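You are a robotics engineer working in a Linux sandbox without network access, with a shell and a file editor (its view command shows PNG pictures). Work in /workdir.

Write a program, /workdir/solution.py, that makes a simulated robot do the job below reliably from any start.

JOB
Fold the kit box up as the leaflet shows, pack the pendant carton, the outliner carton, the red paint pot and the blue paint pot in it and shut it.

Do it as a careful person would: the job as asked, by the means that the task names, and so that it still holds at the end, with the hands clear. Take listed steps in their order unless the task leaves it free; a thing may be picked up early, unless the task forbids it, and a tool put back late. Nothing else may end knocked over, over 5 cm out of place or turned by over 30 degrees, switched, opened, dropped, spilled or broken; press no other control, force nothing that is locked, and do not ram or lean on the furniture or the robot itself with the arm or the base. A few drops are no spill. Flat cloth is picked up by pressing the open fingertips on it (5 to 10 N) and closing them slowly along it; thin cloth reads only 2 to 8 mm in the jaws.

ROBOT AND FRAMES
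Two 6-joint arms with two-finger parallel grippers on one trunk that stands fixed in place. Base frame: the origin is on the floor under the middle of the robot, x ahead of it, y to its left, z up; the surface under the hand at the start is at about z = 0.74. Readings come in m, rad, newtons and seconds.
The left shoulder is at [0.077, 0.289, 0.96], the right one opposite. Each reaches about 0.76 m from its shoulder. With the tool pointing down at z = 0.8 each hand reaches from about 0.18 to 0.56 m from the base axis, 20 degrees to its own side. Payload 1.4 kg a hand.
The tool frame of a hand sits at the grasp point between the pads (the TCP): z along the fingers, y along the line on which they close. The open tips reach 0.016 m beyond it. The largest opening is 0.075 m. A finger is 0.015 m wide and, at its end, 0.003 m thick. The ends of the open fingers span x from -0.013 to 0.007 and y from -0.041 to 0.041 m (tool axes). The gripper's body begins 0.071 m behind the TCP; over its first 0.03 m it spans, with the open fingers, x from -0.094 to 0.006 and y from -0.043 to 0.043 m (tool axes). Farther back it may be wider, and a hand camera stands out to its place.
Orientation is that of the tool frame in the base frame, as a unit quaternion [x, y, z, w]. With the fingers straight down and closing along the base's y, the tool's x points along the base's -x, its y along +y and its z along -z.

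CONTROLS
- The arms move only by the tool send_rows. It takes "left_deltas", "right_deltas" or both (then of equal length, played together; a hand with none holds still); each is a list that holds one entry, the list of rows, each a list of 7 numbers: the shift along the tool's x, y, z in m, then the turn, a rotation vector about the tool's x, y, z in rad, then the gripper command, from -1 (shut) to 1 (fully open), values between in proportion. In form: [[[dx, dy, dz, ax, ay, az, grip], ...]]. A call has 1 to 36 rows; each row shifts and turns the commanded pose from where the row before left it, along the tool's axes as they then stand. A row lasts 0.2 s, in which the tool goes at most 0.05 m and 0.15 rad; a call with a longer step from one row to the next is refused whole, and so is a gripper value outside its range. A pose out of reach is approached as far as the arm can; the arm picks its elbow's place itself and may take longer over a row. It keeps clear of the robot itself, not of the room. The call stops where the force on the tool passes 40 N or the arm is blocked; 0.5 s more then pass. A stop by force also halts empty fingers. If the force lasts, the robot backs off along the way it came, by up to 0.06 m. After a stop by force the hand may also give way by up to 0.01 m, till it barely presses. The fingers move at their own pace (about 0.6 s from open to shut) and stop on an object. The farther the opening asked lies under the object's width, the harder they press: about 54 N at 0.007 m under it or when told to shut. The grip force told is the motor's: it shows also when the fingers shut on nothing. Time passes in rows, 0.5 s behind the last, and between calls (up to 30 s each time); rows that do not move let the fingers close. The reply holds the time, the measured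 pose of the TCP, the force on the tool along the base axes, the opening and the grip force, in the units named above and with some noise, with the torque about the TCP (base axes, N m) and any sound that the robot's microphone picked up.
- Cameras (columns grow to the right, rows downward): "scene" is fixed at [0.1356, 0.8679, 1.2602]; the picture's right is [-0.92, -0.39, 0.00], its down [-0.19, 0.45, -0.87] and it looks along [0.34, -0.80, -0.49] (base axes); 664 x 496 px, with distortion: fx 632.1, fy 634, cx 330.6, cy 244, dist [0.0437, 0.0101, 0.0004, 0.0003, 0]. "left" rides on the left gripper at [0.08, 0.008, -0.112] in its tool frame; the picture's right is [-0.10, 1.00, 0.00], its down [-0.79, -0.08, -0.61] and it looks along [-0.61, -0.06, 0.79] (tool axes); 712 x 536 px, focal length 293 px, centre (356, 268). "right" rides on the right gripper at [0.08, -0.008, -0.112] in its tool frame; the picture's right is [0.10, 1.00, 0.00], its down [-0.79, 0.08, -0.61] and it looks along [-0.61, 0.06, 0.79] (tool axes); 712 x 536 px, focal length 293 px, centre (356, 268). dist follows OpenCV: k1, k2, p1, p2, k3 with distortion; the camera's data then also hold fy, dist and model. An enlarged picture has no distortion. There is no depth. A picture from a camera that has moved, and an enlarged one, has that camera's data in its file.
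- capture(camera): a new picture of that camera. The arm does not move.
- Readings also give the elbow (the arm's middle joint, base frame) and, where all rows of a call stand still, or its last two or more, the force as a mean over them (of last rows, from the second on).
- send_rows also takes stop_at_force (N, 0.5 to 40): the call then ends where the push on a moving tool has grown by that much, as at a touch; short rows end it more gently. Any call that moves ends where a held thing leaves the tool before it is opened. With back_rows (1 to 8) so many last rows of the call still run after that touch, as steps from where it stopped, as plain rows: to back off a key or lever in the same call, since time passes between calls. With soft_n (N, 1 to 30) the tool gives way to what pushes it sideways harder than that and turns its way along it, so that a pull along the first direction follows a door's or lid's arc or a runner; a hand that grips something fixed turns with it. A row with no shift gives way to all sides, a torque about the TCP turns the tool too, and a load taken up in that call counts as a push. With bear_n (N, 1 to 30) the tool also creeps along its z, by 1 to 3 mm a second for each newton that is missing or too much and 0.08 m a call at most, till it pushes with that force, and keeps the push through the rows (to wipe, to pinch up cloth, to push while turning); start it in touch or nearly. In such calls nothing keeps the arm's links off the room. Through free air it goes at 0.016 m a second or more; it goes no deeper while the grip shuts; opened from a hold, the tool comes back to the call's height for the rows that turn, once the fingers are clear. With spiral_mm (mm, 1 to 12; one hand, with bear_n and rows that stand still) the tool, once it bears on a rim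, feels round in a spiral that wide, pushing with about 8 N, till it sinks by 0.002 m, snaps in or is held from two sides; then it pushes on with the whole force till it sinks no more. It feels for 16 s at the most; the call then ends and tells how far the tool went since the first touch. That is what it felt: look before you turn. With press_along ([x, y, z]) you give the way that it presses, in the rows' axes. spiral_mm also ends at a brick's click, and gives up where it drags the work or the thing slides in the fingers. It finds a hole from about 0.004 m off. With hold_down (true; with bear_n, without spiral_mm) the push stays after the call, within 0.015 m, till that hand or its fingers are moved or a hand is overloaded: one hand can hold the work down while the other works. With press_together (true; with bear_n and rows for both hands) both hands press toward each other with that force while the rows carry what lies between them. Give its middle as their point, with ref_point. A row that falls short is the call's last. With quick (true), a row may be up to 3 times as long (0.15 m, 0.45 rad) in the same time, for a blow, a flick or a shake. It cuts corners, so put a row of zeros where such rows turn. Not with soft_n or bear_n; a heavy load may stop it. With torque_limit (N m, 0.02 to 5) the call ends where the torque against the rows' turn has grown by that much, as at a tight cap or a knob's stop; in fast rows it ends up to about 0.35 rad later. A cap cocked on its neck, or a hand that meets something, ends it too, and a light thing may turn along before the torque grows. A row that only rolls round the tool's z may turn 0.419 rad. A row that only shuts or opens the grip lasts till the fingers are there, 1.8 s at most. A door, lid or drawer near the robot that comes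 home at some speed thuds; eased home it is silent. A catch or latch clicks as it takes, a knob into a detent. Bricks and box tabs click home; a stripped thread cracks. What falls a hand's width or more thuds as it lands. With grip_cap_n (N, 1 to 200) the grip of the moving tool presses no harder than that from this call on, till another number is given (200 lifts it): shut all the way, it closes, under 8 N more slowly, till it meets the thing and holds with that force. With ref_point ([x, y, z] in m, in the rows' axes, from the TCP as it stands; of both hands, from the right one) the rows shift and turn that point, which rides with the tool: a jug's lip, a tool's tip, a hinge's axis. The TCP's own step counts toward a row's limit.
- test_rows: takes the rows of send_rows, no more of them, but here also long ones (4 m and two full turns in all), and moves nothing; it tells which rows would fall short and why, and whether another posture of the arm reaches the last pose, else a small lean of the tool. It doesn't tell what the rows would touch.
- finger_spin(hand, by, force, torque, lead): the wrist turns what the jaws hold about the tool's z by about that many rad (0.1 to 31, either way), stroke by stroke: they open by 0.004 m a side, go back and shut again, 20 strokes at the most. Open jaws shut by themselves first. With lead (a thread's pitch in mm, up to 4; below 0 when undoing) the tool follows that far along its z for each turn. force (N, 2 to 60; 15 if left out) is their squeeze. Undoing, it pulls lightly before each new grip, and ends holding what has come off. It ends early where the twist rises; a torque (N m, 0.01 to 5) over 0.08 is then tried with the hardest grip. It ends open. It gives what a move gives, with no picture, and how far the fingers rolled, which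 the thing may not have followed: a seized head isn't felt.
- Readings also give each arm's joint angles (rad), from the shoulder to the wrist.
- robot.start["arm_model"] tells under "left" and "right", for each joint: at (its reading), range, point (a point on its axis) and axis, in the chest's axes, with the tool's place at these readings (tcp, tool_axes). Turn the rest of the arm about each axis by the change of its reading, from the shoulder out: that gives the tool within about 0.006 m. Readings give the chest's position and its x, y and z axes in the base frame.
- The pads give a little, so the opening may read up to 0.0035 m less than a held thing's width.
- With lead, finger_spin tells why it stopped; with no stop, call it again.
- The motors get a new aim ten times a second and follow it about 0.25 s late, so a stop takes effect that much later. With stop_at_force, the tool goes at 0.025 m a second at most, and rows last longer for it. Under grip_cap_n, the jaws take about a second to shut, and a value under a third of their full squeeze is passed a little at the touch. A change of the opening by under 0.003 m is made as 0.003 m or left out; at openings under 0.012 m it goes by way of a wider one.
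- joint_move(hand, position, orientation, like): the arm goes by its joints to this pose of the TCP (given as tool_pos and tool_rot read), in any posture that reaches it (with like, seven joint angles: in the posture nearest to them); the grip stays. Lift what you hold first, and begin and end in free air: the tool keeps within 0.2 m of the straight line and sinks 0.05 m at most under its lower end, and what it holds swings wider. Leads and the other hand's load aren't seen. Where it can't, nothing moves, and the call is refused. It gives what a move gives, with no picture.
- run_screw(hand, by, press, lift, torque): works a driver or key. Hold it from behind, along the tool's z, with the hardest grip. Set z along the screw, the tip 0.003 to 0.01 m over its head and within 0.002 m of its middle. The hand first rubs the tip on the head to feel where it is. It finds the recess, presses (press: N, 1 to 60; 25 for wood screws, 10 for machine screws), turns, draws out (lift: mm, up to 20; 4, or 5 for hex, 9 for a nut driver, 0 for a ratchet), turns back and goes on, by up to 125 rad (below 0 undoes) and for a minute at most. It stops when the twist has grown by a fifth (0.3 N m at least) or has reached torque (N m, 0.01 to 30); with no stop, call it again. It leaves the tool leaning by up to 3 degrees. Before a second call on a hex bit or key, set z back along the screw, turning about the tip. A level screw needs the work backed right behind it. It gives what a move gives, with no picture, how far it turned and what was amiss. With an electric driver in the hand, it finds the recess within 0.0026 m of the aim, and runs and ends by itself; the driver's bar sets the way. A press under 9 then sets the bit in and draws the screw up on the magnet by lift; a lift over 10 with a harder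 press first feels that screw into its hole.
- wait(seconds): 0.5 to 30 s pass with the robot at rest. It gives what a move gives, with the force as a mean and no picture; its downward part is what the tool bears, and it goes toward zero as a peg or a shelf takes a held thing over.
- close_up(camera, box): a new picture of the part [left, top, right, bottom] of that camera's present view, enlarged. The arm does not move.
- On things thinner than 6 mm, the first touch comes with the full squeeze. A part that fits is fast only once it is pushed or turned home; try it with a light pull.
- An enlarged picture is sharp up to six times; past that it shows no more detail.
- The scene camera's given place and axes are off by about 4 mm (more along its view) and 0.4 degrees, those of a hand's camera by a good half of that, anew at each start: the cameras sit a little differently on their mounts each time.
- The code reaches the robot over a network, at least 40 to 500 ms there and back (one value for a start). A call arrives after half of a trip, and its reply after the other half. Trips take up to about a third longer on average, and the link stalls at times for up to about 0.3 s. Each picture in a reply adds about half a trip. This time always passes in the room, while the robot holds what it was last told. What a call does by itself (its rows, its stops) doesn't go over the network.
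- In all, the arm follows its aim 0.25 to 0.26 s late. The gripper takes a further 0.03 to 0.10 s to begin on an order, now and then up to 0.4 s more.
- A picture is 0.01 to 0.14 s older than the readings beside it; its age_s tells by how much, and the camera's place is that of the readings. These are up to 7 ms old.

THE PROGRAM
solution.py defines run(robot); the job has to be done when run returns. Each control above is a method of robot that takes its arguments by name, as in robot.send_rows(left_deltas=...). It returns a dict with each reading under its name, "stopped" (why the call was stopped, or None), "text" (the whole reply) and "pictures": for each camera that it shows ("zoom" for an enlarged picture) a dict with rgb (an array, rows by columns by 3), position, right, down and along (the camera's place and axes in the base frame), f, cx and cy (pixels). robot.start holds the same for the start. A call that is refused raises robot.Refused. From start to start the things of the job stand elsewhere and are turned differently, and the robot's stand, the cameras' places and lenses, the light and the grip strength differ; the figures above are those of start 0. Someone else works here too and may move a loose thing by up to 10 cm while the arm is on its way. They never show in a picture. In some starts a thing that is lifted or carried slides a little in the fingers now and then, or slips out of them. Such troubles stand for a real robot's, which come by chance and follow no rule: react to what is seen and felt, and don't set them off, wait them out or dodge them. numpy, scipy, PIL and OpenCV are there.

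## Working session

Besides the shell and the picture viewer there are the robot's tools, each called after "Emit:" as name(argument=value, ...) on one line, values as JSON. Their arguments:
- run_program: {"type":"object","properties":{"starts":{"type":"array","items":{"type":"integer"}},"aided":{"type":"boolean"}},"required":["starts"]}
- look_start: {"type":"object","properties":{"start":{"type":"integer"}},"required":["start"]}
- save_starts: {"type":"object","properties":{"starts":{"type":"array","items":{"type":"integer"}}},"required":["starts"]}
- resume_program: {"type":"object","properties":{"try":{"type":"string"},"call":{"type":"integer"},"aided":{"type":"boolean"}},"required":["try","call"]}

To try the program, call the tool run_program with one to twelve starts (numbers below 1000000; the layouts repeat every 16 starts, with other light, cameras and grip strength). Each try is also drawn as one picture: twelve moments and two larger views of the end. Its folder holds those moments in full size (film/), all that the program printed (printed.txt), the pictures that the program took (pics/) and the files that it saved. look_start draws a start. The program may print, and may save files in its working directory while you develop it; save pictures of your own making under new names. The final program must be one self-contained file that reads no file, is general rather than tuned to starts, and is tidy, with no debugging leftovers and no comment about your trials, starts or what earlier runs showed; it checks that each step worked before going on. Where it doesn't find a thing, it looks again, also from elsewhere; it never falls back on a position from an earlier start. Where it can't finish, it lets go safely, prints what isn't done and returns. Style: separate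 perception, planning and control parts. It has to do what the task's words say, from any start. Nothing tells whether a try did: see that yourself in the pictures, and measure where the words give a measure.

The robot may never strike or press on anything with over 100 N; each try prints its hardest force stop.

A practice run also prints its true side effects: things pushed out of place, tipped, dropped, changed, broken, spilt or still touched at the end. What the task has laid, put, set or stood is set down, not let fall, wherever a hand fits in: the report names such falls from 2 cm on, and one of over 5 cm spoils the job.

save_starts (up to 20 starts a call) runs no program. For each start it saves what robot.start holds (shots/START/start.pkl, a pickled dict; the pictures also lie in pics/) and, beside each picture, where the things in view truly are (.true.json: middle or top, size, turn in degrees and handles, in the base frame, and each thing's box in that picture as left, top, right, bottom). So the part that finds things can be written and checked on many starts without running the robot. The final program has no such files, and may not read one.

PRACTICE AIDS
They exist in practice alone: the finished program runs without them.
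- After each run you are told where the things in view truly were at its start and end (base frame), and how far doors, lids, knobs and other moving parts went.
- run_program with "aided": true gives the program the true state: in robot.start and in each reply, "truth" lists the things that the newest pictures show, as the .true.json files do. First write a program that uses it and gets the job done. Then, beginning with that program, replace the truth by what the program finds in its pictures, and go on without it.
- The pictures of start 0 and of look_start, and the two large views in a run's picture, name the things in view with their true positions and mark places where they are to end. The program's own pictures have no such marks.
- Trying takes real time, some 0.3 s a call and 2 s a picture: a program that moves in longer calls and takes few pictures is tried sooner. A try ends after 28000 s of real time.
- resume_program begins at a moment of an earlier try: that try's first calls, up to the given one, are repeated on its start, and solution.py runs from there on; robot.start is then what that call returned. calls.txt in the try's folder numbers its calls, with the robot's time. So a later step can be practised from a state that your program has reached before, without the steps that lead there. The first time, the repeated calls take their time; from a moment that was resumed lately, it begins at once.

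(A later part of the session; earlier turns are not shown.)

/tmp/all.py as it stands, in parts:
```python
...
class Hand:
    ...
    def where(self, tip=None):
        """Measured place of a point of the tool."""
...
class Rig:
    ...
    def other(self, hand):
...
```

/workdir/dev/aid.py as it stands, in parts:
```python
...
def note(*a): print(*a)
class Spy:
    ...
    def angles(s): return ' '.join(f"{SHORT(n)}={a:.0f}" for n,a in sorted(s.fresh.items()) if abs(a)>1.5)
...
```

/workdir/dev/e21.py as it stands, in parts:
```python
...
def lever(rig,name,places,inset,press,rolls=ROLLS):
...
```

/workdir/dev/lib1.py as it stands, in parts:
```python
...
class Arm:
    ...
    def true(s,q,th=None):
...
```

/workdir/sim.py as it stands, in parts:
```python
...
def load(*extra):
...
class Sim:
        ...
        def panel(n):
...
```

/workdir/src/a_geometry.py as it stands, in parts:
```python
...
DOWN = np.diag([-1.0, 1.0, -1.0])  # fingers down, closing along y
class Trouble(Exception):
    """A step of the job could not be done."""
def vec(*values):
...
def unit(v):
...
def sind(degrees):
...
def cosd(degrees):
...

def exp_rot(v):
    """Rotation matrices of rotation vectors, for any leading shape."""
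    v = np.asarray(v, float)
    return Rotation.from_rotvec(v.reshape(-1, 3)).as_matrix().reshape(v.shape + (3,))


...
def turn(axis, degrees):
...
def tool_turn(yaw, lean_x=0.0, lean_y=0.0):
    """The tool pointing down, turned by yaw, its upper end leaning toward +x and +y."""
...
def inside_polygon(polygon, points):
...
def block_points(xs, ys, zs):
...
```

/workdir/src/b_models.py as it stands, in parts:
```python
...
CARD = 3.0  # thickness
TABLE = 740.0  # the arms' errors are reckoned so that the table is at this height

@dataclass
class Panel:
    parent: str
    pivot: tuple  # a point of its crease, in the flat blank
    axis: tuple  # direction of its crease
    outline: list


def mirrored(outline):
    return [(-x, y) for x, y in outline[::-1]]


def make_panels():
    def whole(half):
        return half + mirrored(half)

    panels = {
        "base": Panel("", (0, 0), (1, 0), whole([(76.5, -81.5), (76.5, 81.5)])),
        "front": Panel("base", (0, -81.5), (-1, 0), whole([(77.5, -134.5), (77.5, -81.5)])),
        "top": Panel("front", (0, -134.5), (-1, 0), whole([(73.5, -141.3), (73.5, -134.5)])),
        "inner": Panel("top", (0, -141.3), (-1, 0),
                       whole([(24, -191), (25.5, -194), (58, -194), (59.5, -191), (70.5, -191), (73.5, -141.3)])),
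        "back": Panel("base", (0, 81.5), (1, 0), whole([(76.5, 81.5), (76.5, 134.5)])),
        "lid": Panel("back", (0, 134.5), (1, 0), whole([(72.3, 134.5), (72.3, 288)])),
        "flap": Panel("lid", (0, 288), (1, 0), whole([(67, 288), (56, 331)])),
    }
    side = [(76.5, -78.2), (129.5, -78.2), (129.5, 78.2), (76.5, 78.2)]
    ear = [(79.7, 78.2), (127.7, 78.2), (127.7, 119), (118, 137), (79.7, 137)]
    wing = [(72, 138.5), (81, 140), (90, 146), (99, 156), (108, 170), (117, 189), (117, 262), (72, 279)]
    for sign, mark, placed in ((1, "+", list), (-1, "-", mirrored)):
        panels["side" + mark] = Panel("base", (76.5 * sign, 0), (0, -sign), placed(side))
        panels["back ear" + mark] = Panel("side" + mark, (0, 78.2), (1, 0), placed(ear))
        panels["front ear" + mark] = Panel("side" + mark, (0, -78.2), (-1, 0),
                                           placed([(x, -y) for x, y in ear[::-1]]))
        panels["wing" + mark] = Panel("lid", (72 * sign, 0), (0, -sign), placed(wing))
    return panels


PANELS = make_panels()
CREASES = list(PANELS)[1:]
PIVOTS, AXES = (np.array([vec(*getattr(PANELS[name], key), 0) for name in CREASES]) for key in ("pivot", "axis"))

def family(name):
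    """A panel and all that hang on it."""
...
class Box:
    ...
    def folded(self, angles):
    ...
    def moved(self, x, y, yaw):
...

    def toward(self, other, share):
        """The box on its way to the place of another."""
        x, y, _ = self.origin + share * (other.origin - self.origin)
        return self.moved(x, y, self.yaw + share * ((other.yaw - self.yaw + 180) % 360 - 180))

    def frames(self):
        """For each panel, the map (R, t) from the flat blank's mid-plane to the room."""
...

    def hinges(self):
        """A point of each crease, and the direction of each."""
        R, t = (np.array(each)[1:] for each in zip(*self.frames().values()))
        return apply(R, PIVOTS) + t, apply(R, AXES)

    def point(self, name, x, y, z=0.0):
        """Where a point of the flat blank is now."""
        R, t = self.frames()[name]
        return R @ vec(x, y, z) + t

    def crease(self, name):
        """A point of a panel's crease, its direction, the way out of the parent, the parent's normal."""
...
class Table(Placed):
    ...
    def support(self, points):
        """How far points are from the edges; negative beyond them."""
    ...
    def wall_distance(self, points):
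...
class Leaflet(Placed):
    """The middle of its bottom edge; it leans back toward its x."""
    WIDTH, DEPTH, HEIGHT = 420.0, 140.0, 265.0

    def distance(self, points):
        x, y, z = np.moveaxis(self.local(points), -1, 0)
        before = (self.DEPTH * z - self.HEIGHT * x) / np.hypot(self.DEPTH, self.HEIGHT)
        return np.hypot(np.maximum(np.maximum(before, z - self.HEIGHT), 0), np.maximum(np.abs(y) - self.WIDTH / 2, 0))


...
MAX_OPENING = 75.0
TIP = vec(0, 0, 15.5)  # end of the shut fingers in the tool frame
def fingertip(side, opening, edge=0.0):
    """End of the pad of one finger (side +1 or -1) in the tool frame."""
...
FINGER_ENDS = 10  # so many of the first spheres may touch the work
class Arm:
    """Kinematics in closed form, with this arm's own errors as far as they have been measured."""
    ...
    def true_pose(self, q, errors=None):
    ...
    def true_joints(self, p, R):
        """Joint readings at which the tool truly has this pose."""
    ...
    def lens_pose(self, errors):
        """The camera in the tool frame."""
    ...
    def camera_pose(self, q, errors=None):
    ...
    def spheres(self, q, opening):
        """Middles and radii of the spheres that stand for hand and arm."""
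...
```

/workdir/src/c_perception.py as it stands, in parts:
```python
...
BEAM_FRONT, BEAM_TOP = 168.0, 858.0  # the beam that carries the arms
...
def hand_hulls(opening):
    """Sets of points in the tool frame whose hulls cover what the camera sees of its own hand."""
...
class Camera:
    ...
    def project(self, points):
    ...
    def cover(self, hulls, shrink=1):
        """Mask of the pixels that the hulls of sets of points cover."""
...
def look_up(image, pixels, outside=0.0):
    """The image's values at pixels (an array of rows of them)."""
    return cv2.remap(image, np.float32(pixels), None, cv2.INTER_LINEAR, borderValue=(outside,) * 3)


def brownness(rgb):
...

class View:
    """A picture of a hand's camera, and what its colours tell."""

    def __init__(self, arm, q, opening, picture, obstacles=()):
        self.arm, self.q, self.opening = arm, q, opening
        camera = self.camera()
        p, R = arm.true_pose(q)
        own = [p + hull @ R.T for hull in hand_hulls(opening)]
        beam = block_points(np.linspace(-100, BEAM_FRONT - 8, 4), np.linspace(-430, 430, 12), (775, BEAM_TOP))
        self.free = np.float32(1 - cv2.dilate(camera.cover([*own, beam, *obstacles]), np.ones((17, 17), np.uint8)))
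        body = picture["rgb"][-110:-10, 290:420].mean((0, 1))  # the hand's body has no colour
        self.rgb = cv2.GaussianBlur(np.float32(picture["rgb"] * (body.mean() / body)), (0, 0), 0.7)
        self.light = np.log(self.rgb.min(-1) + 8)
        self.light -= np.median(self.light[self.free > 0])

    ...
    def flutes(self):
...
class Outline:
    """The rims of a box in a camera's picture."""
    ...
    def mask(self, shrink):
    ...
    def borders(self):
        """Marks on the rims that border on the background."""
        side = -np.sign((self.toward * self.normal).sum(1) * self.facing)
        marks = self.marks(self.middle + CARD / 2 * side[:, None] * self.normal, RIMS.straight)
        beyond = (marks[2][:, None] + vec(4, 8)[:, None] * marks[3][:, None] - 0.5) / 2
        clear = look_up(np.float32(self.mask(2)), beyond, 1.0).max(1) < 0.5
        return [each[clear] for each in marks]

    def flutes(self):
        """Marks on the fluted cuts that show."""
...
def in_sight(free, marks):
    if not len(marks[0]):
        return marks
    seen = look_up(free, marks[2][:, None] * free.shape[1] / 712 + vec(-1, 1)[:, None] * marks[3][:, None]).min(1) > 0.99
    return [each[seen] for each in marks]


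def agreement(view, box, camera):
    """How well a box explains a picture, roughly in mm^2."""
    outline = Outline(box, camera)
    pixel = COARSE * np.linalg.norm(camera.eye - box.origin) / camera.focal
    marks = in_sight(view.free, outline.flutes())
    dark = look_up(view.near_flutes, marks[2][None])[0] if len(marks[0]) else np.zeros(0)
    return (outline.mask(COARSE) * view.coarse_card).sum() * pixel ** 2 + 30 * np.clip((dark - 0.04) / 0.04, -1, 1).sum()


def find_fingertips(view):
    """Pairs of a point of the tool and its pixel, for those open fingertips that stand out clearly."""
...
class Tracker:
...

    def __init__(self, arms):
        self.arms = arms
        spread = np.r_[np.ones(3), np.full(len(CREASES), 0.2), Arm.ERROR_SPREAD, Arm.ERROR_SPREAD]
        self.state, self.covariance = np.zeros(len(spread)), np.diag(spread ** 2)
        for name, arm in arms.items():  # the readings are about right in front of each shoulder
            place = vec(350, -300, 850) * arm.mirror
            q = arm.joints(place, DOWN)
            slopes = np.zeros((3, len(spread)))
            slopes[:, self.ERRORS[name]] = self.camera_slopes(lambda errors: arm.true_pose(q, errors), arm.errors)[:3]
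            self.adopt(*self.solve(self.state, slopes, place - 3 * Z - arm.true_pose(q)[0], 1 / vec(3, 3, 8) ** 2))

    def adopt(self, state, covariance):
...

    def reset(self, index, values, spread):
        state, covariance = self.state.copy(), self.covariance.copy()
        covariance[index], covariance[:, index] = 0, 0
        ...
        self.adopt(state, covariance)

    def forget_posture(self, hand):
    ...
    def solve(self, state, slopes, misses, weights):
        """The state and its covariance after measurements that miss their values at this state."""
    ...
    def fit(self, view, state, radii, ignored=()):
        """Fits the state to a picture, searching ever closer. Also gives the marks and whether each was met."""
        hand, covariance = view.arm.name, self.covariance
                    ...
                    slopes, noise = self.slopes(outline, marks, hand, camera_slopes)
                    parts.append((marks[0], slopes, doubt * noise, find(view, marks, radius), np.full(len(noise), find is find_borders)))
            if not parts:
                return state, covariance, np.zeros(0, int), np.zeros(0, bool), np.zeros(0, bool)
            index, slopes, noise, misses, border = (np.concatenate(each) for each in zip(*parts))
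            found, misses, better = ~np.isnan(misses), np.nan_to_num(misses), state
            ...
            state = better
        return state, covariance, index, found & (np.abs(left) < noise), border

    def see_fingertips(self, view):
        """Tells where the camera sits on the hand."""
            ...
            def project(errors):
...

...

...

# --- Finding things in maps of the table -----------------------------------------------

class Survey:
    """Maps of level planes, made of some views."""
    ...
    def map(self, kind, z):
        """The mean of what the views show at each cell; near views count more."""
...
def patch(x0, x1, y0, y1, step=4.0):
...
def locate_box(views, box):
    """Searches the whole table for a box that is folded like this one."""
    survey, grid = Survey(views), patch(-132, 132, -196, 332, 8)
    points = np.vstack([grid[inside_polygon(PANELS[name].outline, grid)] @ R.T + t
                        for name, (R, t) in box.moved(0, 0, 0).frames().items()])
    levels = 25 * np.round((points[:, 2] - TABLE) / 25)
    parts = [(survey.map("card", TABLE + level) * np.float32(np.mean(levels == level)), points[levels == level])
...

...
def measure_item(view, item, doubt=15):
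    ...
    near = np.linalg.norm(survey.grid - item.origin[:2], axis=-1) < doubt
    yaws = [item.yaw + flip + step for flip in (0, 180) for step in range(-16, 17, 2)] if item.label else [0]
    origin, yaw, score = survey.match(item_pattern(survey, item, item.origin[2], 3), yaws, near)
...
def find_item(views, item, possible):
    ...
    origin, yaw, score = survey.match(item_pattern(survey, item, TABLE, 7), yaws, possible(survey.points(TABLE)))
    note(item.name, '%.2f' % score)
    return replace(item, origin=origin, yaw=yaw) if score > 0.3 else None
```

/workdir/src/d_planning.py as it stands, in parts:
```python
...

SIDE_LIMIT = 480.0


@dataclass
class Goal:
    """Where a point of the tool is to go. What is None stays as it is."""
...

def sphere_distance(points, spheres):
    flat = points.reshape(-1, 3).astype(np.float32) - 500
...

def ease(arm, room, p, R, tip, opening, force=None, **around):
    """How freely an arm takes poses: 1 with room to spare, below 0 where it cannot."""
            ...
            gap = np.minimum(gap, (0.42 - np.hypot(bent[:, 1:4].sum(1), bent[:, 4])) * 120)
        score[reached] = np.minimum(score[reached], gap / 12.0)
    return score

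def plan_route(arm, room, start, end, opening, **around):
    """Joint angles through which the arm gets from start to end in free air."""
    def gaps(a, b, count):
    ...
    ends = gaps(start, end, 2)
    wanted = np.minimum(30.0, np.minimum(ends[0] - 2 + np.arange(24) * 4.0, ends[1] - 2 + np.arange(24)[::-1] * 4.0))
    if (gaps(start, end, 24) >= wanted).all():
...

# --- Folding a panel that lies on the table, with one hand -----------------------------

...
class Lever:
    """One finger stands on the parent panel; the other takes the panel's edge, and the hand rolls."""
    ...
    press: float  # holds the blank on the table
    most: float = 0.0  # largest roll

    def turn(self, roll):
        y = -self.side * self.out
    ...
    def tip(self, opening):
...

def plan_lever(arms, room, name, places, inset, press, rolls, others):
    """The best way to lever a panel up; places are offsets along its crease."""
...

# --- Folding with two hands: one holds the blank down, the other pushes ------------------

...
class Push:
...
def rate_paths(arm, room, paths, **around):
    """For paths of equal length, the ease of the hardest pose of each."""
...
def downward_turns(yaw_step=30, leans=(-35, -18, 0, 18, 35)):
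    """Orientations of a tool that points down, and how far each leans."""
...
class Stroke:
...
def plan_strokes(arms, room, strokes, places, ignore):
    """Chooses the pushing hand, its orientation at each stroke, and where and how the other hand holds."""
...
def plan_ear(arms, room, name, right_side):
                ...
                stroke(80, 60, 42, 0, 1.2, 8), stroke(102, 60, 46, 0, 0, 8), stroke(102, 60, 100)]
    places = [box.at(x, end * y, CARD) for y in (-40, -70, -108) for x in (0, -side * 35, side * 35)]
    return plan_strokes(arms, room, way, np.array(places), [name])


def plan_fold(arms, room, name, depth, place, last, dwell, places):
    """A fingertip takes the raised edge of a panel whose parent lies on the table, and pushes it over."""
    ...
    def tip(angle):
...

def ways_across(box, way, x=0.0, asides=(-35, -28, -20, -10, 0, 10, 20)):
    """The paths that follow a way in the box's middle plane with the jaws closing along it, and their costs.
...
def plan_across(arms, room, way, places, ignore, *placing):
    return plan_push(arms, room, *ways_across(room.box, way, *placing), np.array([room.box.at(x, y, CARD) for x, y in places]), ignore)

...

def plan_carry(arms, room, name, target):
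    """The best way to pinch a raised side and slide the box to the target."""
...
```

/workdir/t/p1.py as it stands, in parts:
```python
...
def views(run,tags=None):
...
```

View /tmp/m.png

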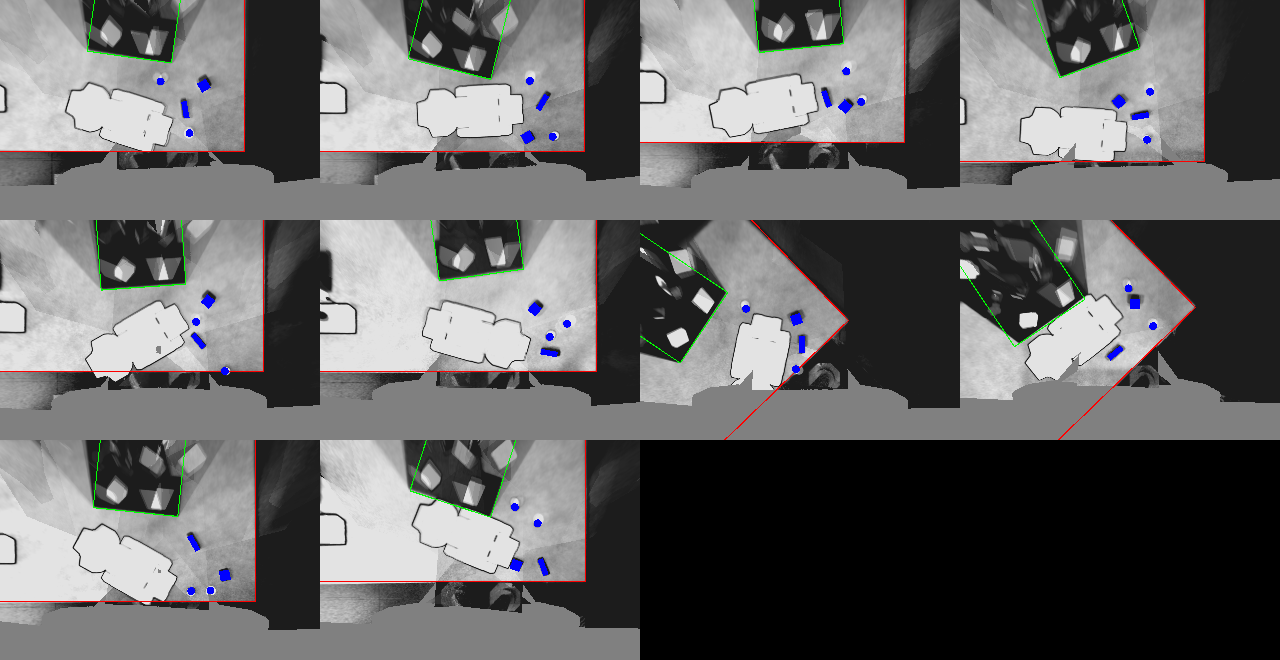

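```bash
cd /workdir && python3 - <<'P'
import json,glob
for s in range(16):
    T={}
    for f in glob.glob(f'shots/{s}/pics/*.true.json'):
        for t in json.load(open(f))['things']: T[t['name']]=t
    print(s,*['%s(%.0f,%.0f,%.0f)'%(n[:3],T[n]['centre'][0]*1e3,T[n]['centre'][1]*1e3,T[n]['yaw']) if n in T else n[:3]+'?' for n in('kit box','pendant carton','outliner carton','red paint pot','blue paint pot','leaflet')])
P
cat runs/044_start0/calls.txt | head -12; tail -5 runs/044_start0/calls.txt; ls runs/044_start0
```

```text
0 kit(390,134,-17) pen(564,-222,-150) out(446,-129,-173) red(590,-5,13) blu(330,-154,-10) lea?
1 kit(444,-22,3) pen(312,-241,121) out(489,-314,147) red(315,-370,-9) blu(598,-253,-165) lea?
2 kit(353,21,6) pen(511,-253,-118) out(425,-324,69) red(300,-248,129) blu(240,-404,-111) lea?
3 kit(476,111,11) pen(465,-229,135) out(503,-137,15) red(488,-309,-92) blu(640,-234,-90) lea?
4 kit(327,160,-4) pen(490,3,132) out(422,-104,100) red(301,-139,-104) blu(543,-153,22) lea?
5 kit(489,150,12) pen(624,-257,83) out(482,-213,164) red(315,-49,-123) blu(298,-151,-107) lea?
6 kit(419,52,30) pen(592,-243,-132) out(389,-195,-139) red(241,-331,29) blu(491,-184,-90) lea?
7 kit(458,154,0) pen(467,-142,-23) out(403,-282,-3) red(269,54,173) blu(321,-140,-171) lea?
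8 kit(436,82,164) pen(544,-275,136) out(332,-347,82) red(407,-347,-13) blu(471,-435,-120) lea?
9 kit(352,36,2) pen(513,-124,-108) out(460,-248,120) red(482,-340,46) blu(301,-224,-71) lea?
10 kit(324,196,79) pen(501,17,-64) out(375,-13,-2) red(557,269,-132) blu(252,17,84) lea?
11 kit(450,180,39) pen(583,-75,-94) out(337,26,131) red(662,-46,57) blu(471,-167,-46) lea?
12 kit(388,133,-33) pen(377,-260,34) out(569,-236,-131) red(358,-175,-16) blu(285,-202,-153) lea?
13 kit(481,-54,10) pen(617,-298,-176) out(444,-366,154) red(590,-379,-123) blu(356,-256,-105) lea?
14 kit(343,113,-29) pen(319,-325,14) out(483,-174,30) red(240,-160,-21) blu(243,-253,-8) lea?
15 kit(491,7,-23) pen(368,-182,-115) out(358,-311,-156) red(659,-175,-70) blu(579,-286,83) lea?
1 2.7 s send_rows
2 7.2 s send_rows
3 7.6 s capture
4 11.5 s send_rows
5 11.7 s capture
6 14.2 s send_rows
7 14.5 s capture
8 16.8 s send_rows
9 17.0 s capture
10 19.3 s send_rows
11 19.7 s capture
12 23.8 s send_rows
28 54.4 s capture
29 58.7 s send_rows
30 59.0 s capture
31 63.3 s send_rows
32 63.5 s capture
calls.txt
data.pkl
film
film.png
pics
printed.txt
solution.py
```

```bash
cd /workdir && python3 - <<'P'
s=open('src/b_models.py').read()
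s=s.replace("WIDTH, DEPTH, HEIGHT = 420.0, 140.0, 265.0","WIDTH, DEPTH, HEIGHT = 420.0, 180.0, 265.0")
s=s.replace("np.maximum(np.abs(y) - self.WIDTH / 2, 0))","np.maximum(np.abs(y) - self.WIDTH / 2 - 15, 0))")
s=s.replace('''PIVOTS, AXES = (''','''GRID = block_points(np.arange(-128, 130, 8), np.arange(-190, 332, 8), (0,))
FACES = {name: GRID[inside_polygon(panel.outline, GRID)] for name, panel in PANELS.items()}
PIVOTS, AXES = (''')
s=s.replace('''    def toward(self, other, share):
        """The box on its way to the place of another."""
        x, y, _ = self.origin + share * (other.origin - self.origin)
        return self.moved(x, y, self.yaw + share * ((other.yaw - self.yaw + 180) % 360 - 180))
''','''    def toward(self, other, share, turn_share=None):
        """The box on its way to the place of another."""
        x, y, _ = self.origin + share * (other.origin - self.origin)
        return self.moved(x, y, self.yaw + (share if turn_share is None else turn_share) * wrapped(other.yaw - self.yaw))

    def apart(self, other):
        """About how far its parts are from those of another."""
        return np.linalg.norm(other.origin - self.origin) + 2.5 * abs(wrapped(other.yaw - self.yaw))
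''')
s=s.replace('''    def hinges(self):''','''    def cloud(self):
        """Points all over the card."""
        return np.vstack([FACES[name] @ R.T + t for name, (R, t) in self.frames().items()])

    def hinges(self):''')
s=s.replace('''    def point(self, name, x, y, z=0.0):
        """Where a point of the flat blank is now."""
        R, t = self.frames()[name]
        return R @ vec(x, y, z) + t

''','')
s=s.replace('''    def distance(self, points):
        local, (length''','''    def corners(self):
        length, width, height = self.size
        return np.array([self.at(*corner) for corner in block_points((-length / 2, length / 2), (-width / 2, width / 2), (0, height))])

    def distance(self, points):
        local, (length''')
open('src/b_models.py','w').write(s)
s=open('src/a_geometry.py').read()
s=s.replace('''def exp_rot''','''def wrapped(degrees):
    return (degrees + 180) % 360 - 180


def exp_rot''')
open('src/a_geometry.py','w').write(s)

s=open('src/c_perception.py').read()
a=s.index('class View:');b=s.index('        body = picture["rgb"]')
s=s[:a]+'''def free_pixels(camera, hulls):
    return np.float32(1 - cv2.dilate(camera.cover(hulls), np.ones((17, 17), np.uint8)))


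def hulls_of_arm(arm, q, opening):
    p, R = arm.true_pose(q)
    cube = block_points(*[(-0.9, 0.9)] * 3)
    return ([p + hull @ R.T for hull in hand_hulls(opening)]
            + [middle + radius * cube for middle, radius in zip(*arm.spheres(q, opening)) if radius > 11 and radius != 16])


class View:
    """A picture of a hand's camera, and what its colours tell."""

    def __init__(self, arm, q, opening, picture, obstacles=()):
        self.arm, self.q, self.opening = arm, q, opening
        p, R = arm.true_pose(q)
        own = [p + hull @ R.T for hull in hand_hulls(opening)]
        beam = block_points(np.linspace(-100, BEAM_FRONT - 8, 4), np.linspace(-430, 430, 12), (775, BEAM_TOP))
        self.free = free_pixels(self.camera(), [*own, beam, *obstacles])
'''+s[b:]
s=s.replace(" and radius != 16","")
a=s.index('    def see_fingertips');b=s.index('# --- Finding things in maps')
s=s[:a]+'''    def see_fingertips(self, views):
        """Tells where the camera sits on the hand, from views with fully open jaws."""
        arm, sightings = views[0].arm, [each for view in views for each in find_fingertips(view)]
        for side in (1, -1):
            points, pixels = (np.array([each[i] for each in sightings if each[0][1] * side > 0]) for i in (0, 1))
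            agreeing = [np.linalg.norm(pixels - pixel, axis=1) < 1.5 for pixel in pixels]
            if max(map(sum, agreeing), default=0) < 2:
                continue
            chosen = max(agreeing, key=sum)
            errors = arm.errors + np.vstack([0 * arm.errors, np.diag(Arm.ERROR_SPREAD * 1e-3)])
            seen = np.array([Camera(*arm.lens_pose(each), arm.focal, arm.centre).project(points[chosen].mean(0)) for each in errors])
            slopes = np.zeros((2, len(self.state)))
            slopes[:, self.ERRORS[arm.name]] = (seen[1:] - seen[0]).T / (Arm.ERROR_SPREAD * 1e-3)
            self.adopt(*self.solve(self.state, slopes, pixels[chosen].mean(0) - seen[0], np.full(2, 3.0)))

    def scan(self, view, state, name):
        """The angle of a crease that explains the picture best."""
        box, camera = self.box(state), view.camera(state[self.ERRORS[view.arm.name]])
        return max(np.r_[box.angles[name], 0:140:6], key=lambda angle: agreement(view, box.folded({name: angle}), camera)
                   - 2 * abs(angle - box.angles[name]))

    def see(self, view, loose=(), radius=24):
        """Takes a picture in, if the box can be fitted to it; the loose creases may have any angle.
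        Gives the share of the box's outline that was met, or None if too little of it is in sight."""
        self.forget_posture(view.arm.name)
        before = self.state, self.covariance
        state = self.fit(view, self.state, [r for r in (45, 32, 24, 16, 10, 6) if r <= radius], loose)[0]
        for name in loose:
            state[self.angles([name])] = self.scan(view, state, name)
            self.reset(self.angles([name]), state[self.angles([name])], 8.0)
        state, covariance, met = self.fit(view, state, (8, 5, 4, 3))
        share = met.mean() if len(met) >= 40 else None
        self.adopt(*((state, covariance) if share and share >= self.ENOUGH else before))
        return share

    def foresee(self, hand, q, free, wanted):
        """How unsure the wanted parts of the state would be after a picture from these joint angles."""
        arm = self.arms[hand]
        outline = Outline(self.box(), Camera(*arm.camera_pose(q), arm.focal, arm.centre))
        camera_slopes = self.camera_slopes(lambda errors: arm.camera_pose(q, errors), arm.errors)
        information = np.linalg.inv(self.covariance)
        for marks, doubt in ((outline.borders(), 1.0), (outline.flutes(), 4.0)):
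            slopes, noise = self.slopes(outline, in_sight(free, marks), hand, camera_slopes)
            information += slopes.T @ (slopes / (doubt * noise[:, None]) ** 2)
        return np.linalg.slogdet(np.linalg.inv(information)[np.ix_(wanted, wanted)])[1]


'''+s[b:]
s=s.replace('''                return state, covariance, np.zeros(0, int), np.zeros(0, bool), np.zeros(0, bool)
            index, slopes, noise, misses, border =''','''                return state, covariance, np.zeros(0, bool)
            slopes, noise, misses, border =''')
s=s.replace("parts.append((marks[0], slopes, doubt","parts.append((slopes, doubt")
s=s.replace("return state, covariance, index, found & (np.abs(left) < noise), border","return state, covariance, (found & (np.abs(left) < noise))[border]")
s=s.replace("Also gives the marks and whether each was met.","Also tells for each mark on the outline if it was met.")
s=s.replace('''    def reset(self, index''','''    def angles(self, names):
        return self.ANGLES[[CREASES.index(name) for name in names]]

    def doubt(self, names):
        return np.sqrt(np.diag(self.covariance)[self.angles(names)].max(initial=0))

    def reset(self, index''')
s=s.replace('''
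    def __init__(self, arms):
        self.arms = arms
        spread''','''    ENOUGH = 0.6  # share of the outline that a picture has to confirm

    def __init__(self, arms):
        self.arms = arms
        spread''')
s=s.replace('''    survey, grid = Survey(views), patch(-132, 132, -196, 332, 8)
    points = np.vstack([grid[inside_polygon(PANELS[name].outline, grid)] @ R.T + t
                        for name, (R, t) in box.moved(0, 0, 0).frames().items()])
''','''    survey, points = Survey(views), box.moved(0, 0, 0).cloud()
''')
s=s.replace("yaws = [item.yaw + flip + step for flip in (0, 180) for step in range(-16, 17, 2)] if item.label else [0]","yaws = item.yaw + np.arange(-16, 17, 2) if item.label else [0]")
s=s.replace("    note(item.name, '%.2f' % score)\n","")
s=s.replace("    if not len(marks[0]):\n        return marks\n","    if not len(marks[0]):\n        return marks\n")
s=s.replace('''        clear = look_up(np.float32(self.mask(2)), beyond, 1.0).max(1) < 0.5
''','''        clear = look_up(np.float32(self.mask(2)), beyond, 1.0).max(1) < 0.5
''')
s=s.replace('''    """The image's values at pixels (an array of rows of them)."""
''','''    """The image's values at pixels (an array of rows of them)."""
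    if not pixels.size:
        return np.zeros(pixels.shape[:-1] + image.shape[2:])
''')
s=s.replace('''    if not len(marks[0]):
        return marks
    seen = look_up(free, marks[2][:, None] * free.shape[1] / 712 + vec''','''    seen = look_up(free, marks[2][:, None] + vec''')
s=s.replace("look_up(view.near_flutes, marks[2][None])[0] if len(marks[0]) else np.zeros(0)","look_up(view.near_flutes, marks[2][None])[0]")
open('src/c_perception.py','w').write(s)

s=open('src/d_planning.py').read()
s=s.replace('''SIDE_LIMIT = 480.0


''','')
a=s.index('@dataclass\nclass Room:');b=s.index('def sphere_distance')
s=s[:a]+'''@dataclass
class Room:
    """What is known of the things around the robot."""
    box: Box = None
    items: dict = field(default_factory=dict)
    table: Table = None
    leaflet: Leaflet = None
    floor: float = TABLE

    def scenery_distance(self, points):
        nearest = np.full(points.shape[:-1], 999.0)
        if self.table is not None:
            nearest = self.table.wall_distance(points)
        return nearest if self.leaflet is None else np.minimum(nearest, self.leaflet.distance(points) - 8)

    def clearance(self, middles, radii, ignore=(), others=None, working=True):
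        """Least gap between spheres and the room. While working, the fingers' ends may touch table and box."""
        gap = middles[..., 2] - self.floor
        if self.box is not None:
            gap = np.minimum(gap, self.box.distance(middles, ignore))
        if working:
            gap[..., :FINGER_ENDS] = 999.0
        gap = np.minimum(gap, np.maximum(middles[..., 0] - BEAM_FRONT, middles[..., 2] - BEAM_TOP) + 10)
        gap = np.minimum(gap, self.scenery_distance(middles))
        for name, item in self.items.items():
            if name not in ignore:
                gap = np.minimum(gap, item.distance(middles))
        if others is not None:
            gap = np.minimum(gap, sphere_distance(middles, others))
        return (gap - radii).min(-1)

    def footing(self, box):
        """How far the box is from standing badly: too near the wall or the leaflet, or too far over the edge."""
        base = np.array([box.at(x, y, 0) for x, y in PANELS["base"].outline])
        return min(self.scenery_distance(box.cloud()).min() - 20, self.table.support(base).min() + 15)

    def supported(self, places):
        """Those places (x, y) of the box that can be pressed on."""
        points = np.array([self.box.at(x, y, CARD) for x, y in places])
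        return points[self.table.support(points) > 8]


'''+s[b:]
s=s.replace('''def plan_route(arm, room, start, end, opening, **around):
    """Joint angles through which the arm gets from start to end in free air."""''','''def plan_route(arm, room, start, end, opening, margin=30.0, **around):
    """Joint angles through which the arm gets from start to end in free air."""''')
s=s.replace("wanted = np.minimum(30.0, ","wanted = np.minimum(margin, ")
s=s.replace('''# --- Folding a panel that lies on the table''','''def plan_view(arms, room, tracker, target, wanted, opening, others, avoided=()):
    """The hand and the joint angles from which a picture of the target tells most about the wanted parts
    of the tracker's state. Cameras are kept away from the avoided places."""
    turns, options = downward_turns(30, (-24, 0, 24))[0], []
    for hand, arm in arms.items():
        eyes = target - 280 * turns @ arm.lens_turn @ unit(vec(0, -0.4, 1))
        p = eyes - turns @ arm.lens
        free = free_pixels(Camera(arm.lens, arm.lens_turn, arm.focal, arm.centre), hand_hulls(opening))
        easy = ease(arm, room, p, turns, 0 * X, opening, working=False, others=others[hand], room_for=30.0)
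        for eye, q in zip(eyes[easy > 0.7], arm.true_joints(p, turns)[easy > 0.7]):
            cost = 20 * sum(np.linalg.norm(eye - place) < 100 for place in avoided)
            options.append((cost + tracker.foresee(hand, q, free, wanted), hand, q))
    if not options:
        raise Trouble("no hand can get a view of the box")
    return min(options, key=lambda option: option[0])[1:]


# --- Folding a panel that lies on the table''')
s=s.replace("def ease(arm, room, p, R, tip, opening, force=None, **around):","def ease(arm, room, p, R, tip, opening, force=None, room_for=12.0, **around):")
s=s.replace("gap / 12.0)","gap / room_for)")
s=s.replace('''    most: float = 0.0  # largest roll
''','''    most: float = 0.0  # largest roll
    score: float = -np.inf
''')
a=s.index('def plan_lever');b=s.index('# --- Folding with two hands')
s=s[:a]+'''ROLLS = {42: 0.0, 36: 0.1, 30: 0.3, 25: 0.6}  # and their costs


def plan_lever(arms, room, name, places, inset, press, others):
    """The best way to lever a panel up; places are offsets along its crease."""
    pivot, axis, out, _ = room.box.crease(name)
    axis, out = unit(axis * (1, 1, 0)), unit(out * (1, 1, 0))
    along = room.box.R[:, :2] @ np.abs(PANELS[name].axis)
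    feet = [pivot + CARD / 2 * Z + place * along - inset * out for place in places]
    span = MAX_OPENING if room.box.angles[name] < 15 else 0  # a flat panel is taken from the table
    feet = [foot for foot in feet if room.table.support(np.array([foot, foot + span * out])).min() > 12]
    best = Lever("", None, axis, out, 0, 0, press)
    for hand, arm in arms.items() if feet else ():
        levers = [Lever(hand, foot, axis, out, side, lean, press)
                  for foot, side, lean in itertools.product(feet, (1, -1), (-30, -20, -10, 0, 10, 20, 30))]

        def score(roll, opening, height=0.0):
            return ease(arm, room, np.array([lever.foot + height * Z for lever in levers]),
                        np.array([lever.turn(roll) for lever in levers]),
                        np.array([lever.tip(opening) for lever in levers]), opening,
                        None if height else -press * Z, ignore=family(name), others=others[hand])

        flat = np.minimum(score(-4, MAX_OPENING), score(-4, MAX_OPENING, 45))
        for roll, cost in ROLLS.items():
            total = np.minimum(flat, np.minimum(score(roll, 62), score(roll, 20)))
            total = np.where(total > 0.3, total + 0.3 - cost - 0.004 * np.abs([lever.lean for lever in levers]), total - 9)
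            if total.max() > best.score:
                best = replace(levers[total.argmax()], most=roll, score=total.max())
    return best


'''+s[b:]
s=s.replace('''    places = [box.at(x, end * y, CARD) for y in (-40, -70, -108) for x in (0, -side * 35, side * 35)]
    return plan_strokes(arms, room, way, np.array(places), [name])''','''    places = [(x, end * y) for y in (-40, -70, -108) for x in (0, -side * 35, side * 35)]
    return plan_strokes(arms, room, way, room.supported(places), [name])''')
a=s.index('def plan_fold(');b=s.index('def ways_across')
s=s[:a]+s[b:]
s=s.replace("np.array([room.box.at(x, y, CARD) for x, y in places]), ignore)","room.supported(places), ignore)")
a=s.index('def plan_carry')
s=s[:a]+'''# --- Moving the box ----------------------------------------------------------------------

def stations(room, x, y, yaw):
    """Places for the box around a preferred one, the nearest first. They are mirrored if its lid is on the right."""
    offsets = block_points((0, -15, 15, -30, 30, 45, 60), (0, -25, 25, -50, 50, 80), (0, -12, 12, -24, 24, 36, 48))
    for dx, dy, turned in offsets[np.argsort(np.linalg.norm(offsets / (15, 25, 12), axis=1), kind="stable")]:
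        place = (x + dx, y + dy, yaw + turned) if abs(room.box.yaw) < 115 else (x + dx, -y - dy, 180 - yaw - turned)
        if room.footing(room.box.moved(*place)) >= 0:
            yield room.box.moved(*place)


def plan_slide(arms, room, target):
    """The best way to pinch a raised side and slide the box straight to the target."""
    box, plans = room.box, [Push("", [], None, -np.inf)]
    for name, sign in (("side+", 1), ("side-", -1)):
        slope, paths, costs = np.clip(box.angles[name], 62, 90), [], []
        if box.angles[name] < 50:
            continue
        for place, flip, aside in itertools.product((0, 45, -45), (90, -90), (-25, -12, 0, 12, 25)):
            R = turn(Y, sign * (90 - slope)) @ turn(X, aside) @ tool_turn(flip)

            def goal(share, reach, opening):
                at = box.toward(target, share)
                return Goal(at.at(sign * (76.5 + reach * cosd(slope)), place, 2.5 + reach * sind(slope)), at.R @ R, TIP,
                            opening, speed=12)

            paths.append([goal(0, 90, 44), goal(0, 30, 44), goal(0, 30, 0), goal(0, 30, 0)]
                         + [goal(share, 30, 0) for share in np.linspace(0, 1, 7)[1:]] + [goal(1, 30, 44), goal(1, 90, 44)])
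            costs.append(0.004 * abs(aside))
        for hand, arm in arms.items():
            scores = np.minimum(rate_paths(arm, room, [path[:3] for path in paths], ignore=[name]),
                                rate_paths(arm, replace(room, box=None, items={}), paths)) - costs
            plans.append(Push(hand, paths[scores.argmax()], None, scores.max()))
    return max(plans, key=lambda plan: plan.score)


def swept(box, target):
    return [box.toward(target, share) for share in np.linspace(0, 1, int(box.apart(target) / 15) + 2)]


def plan_stage(arms, room, target):
    """The place nearest to the target that the box can be slid to in one go, and how."""
    box = room.box
    stages = [box.toward(target, *shares) for shares in itertools.product((1, 0.6, 0.3, 0), repeat=2) if any(shares)]
    for stage in sorted(stages, key=target.apart):
        if min(map(room.footing, swept(box, stage))) >= min(room.footing(box) - 2, -8) and abs(wrapped(stage.yaw - box.yaw)) < 50:
            plan = plan_slide(arms, room, stage)
            if plan.score > 0.3:
                return stage, plan
    raise Trouble("the box cannot be slid to where the hands can work on it")


# --- Moving the items --------------------------------------------------------------------

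PADS = TIP + vec(-4, 0, -10)  # where the fingers take an item
HOVER = 50.0


@dataclass
class Transfer:
    hand: str = ""
    item: Item = None
    target: Item = None
    grasp: np.ndarray = None  # the tool's orientation in the item's frame
    height: float = 0.0  # of the pads over the item's bottom
    width: float = 0.0
    score: float = -np.inf

    def goal(self, item, above=0.0, play=None):
        return Goal(item.at(0, 0, self.height + above), turn(Z, item.yaw) @ self.grasp, PADS,
                    None if play is None else min(self.width + play, MAX_OPENING), speed=10)


def plan_transfer(arms, room, item, targets, costs):
    """How to take an item to one of the targets, each of which has a cost."""
    yaws = range(0, 360, 30 if not item.label else 90 if item.size[0] == item.size[1] else 180)
    ways = block_points(yaws, (0, 12, 24, 36, -12, -24), (0, 8, -8))
    grasps = turn(Z, ways[:, 0]) @ DOWN @ turn(X, ways[:, 2]) @ turn(Y, -ways[:, 1])
    corners = np.array([fingertip(side, item.size[1], edge) - PADS for side in (1, -1) for edge in (6, -7)])
    heights = 4 - (grasps[:, 2] @ corners.T).min(1)
    awkward = 0.005 * np.abs(ways[:, 1] - 5) + 0.04 * np.abs(ways[:, 2])
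    room, best = replace(room, floor=TABLE - 10), Transfer()

    def rate(arm, place, play, chosen):
        p, R = place.origin + heights[chosen, None] * Z, turn(Z, place.yaw) @ grasps[chosen]
        opening = min(item.size[1] + play, MAX_OPENING)
        return np.minimum(*(ease(arm, room, p + above * Z, R, PADS, opening, working=False, ignore=[item.name], room_for=9.0)
                            for above in (0, HOVER + 25)))

    for hand, arm in arms.items():
        taking = rate(arm, item, 16, slice(None))
        chosen = np.argsort(awkward - taking)[:min(40, (taking > 0.1).sum())]
        for target, cost in zip(targets, costs) if len(chosen) else ():
            if 1 - cost > best.score:
                scores = np.minimum(taking[chosen], rate(arm, target, 8, chosen)) - awkward[chosen] - cost
                if scores.max() > best.score:
                    i = chosen[scores.argmax()]
                    best = Transfer(hand, item, target, grasps[i], heights[i], item.size[1], scores.max())
    return best


def turned_copies(item, origin, yaw):
    """The item at a place, turned in all ways that look alike."""
    step = 30 if not item.label else 90 if item.size[0] == item.size[1] else 180
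    return [replace(item, origin=origin, yaw=yaw + each) for each in range(0, 360, step)]


def level_distance(points, cloud):
    return sphere_distance(points * (1, 1, 0), np.column_stack([cloud[:, :2], np.zeros((len(cloud), 2))]))


def plan_clearing(arms, room, item, boxes):
    """How to set an item aside, clear of the box at all of some places."""
    spots = block_points(np.arange(230, 600, 20), np.arange(-500, 560, 20), (TABLE,))
    gaps = [(room.table.support(spots) - 35) * 2, room.scenery_distance(spots) - 60,
            level_distance(spots, np.vstack([box.cloud()[::3] for box in boxes])) - item.size[0] / 2 - 30]
    gaps += [other.distance(spots) - item.size[0] / 2 - 12 for other in room.items.values() if other.name != item.name]
    gap = np.min(gaps, 0)
    reach = np.linalg.norm(np.abs(spots[:, :2]) - (380, 300), axis=1)
    costs = (np.linalg.norm(spots - item.origin, axis=1) + 2 * reach - 8 * np.minimum(gap, 30) + 240) / 2000
    order = [i for i in np.argsort(costs) if gap[i] > 0]
    for batch in (order[:8], order[8:80:6], order[80::20]):
        options = [(replace(item, origin=spots[i], yaw=item.yaw + turned), costs[i] - costs[order[0]] + abs(turned) / 1000)
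                   for i in batch for turned in (0, 45, -45, 90, -90)]
        plan = plan_transfer(arms, room, item, *zip(*options)) if options else Transfer()
        if plan.score > 0:
            break
    return plan


SLOTS = {"pendant carton": (-30, 36, 0), "outliner carton": (42, 18, 90), "red paint pot": (-42, -30, 0), "blue paint pot": (3, -30, 0)}


def plan_packing(arms, room, item):
    x, y, yaw = SLOTS[item.name]
    targets = turned_copies(item, room.box.at(x, y, CARD), room.box.yaw + yaw)
    return plan_transfer(arms, room, item, targets, [0.0] * len(targets))
'''
open('src/d_planning.py','w').write(s)
P
grep -n "plan_fold\|SIDE_LIMIT\|table_z\|\.point(" src/*.py dev/aid.py sim.py | head
```

```text
(no output)
```

```bash
cd /workdir && grep -h "STOP" runs/*/printed.txt | sort | uniq -c | sort -rn | head -12; grep -h "SOUND" runs/*/printed.txt | sort | uniq -c
```

```text
      2 STOP stopped in row 3 (right hand): the held thing left the tool; the commanded pose is now the measured one []
      1 STOP time_s: 64.5
      1 STOP stopped in row 8 (left hand): the force on the tool passed its limit at 40 N (the readings are from after the stop); the commanded pose is now the measured one ['row 8 (row 8: the arm would meet the other arm; short by 0.008 m and 0.017 rad)']
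      1 STOP stopped in row 8 (left hand): the arm was blocked (hand on something outside); the commanded pose is now the measured one []
      1 STOP stopped in row 5 (left hand): the held thing left the tool; the commanded pose is now the measured one []
      1 STOP stopped in row 4 (right hand): the held thing left the tool; the commanded pose is now the measured one []
      1 STOP stopped in row 4 (left hand): the held thing left the tool; the commanded pose is now the measured one []
      1 STOP stopped in row 3 (right hand): the force on the tool passed its limit at 40 N (the readings are from after the stop); the commanded pose is now the measured one []
      1 STOP stopped in row 3 (left hand): the force on the tool passed its limit at 40 N (the readings are from after the stop); the commanded pose is now the measured one []
      1 STOP stopped in row 10 (right hand): the held thing left the tool; the commanded pose is now the measured one []
      1 STOP None ['row 4 (row 4: the arm would meet the other arm; short by 0.012 m and 0.035 rad)']
      1 STOP None ['row 4 (row 4: the arm would meet the other arm; short by 0.01 m and 0.0 rad)']
      1 SOUND heard: click, click
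```

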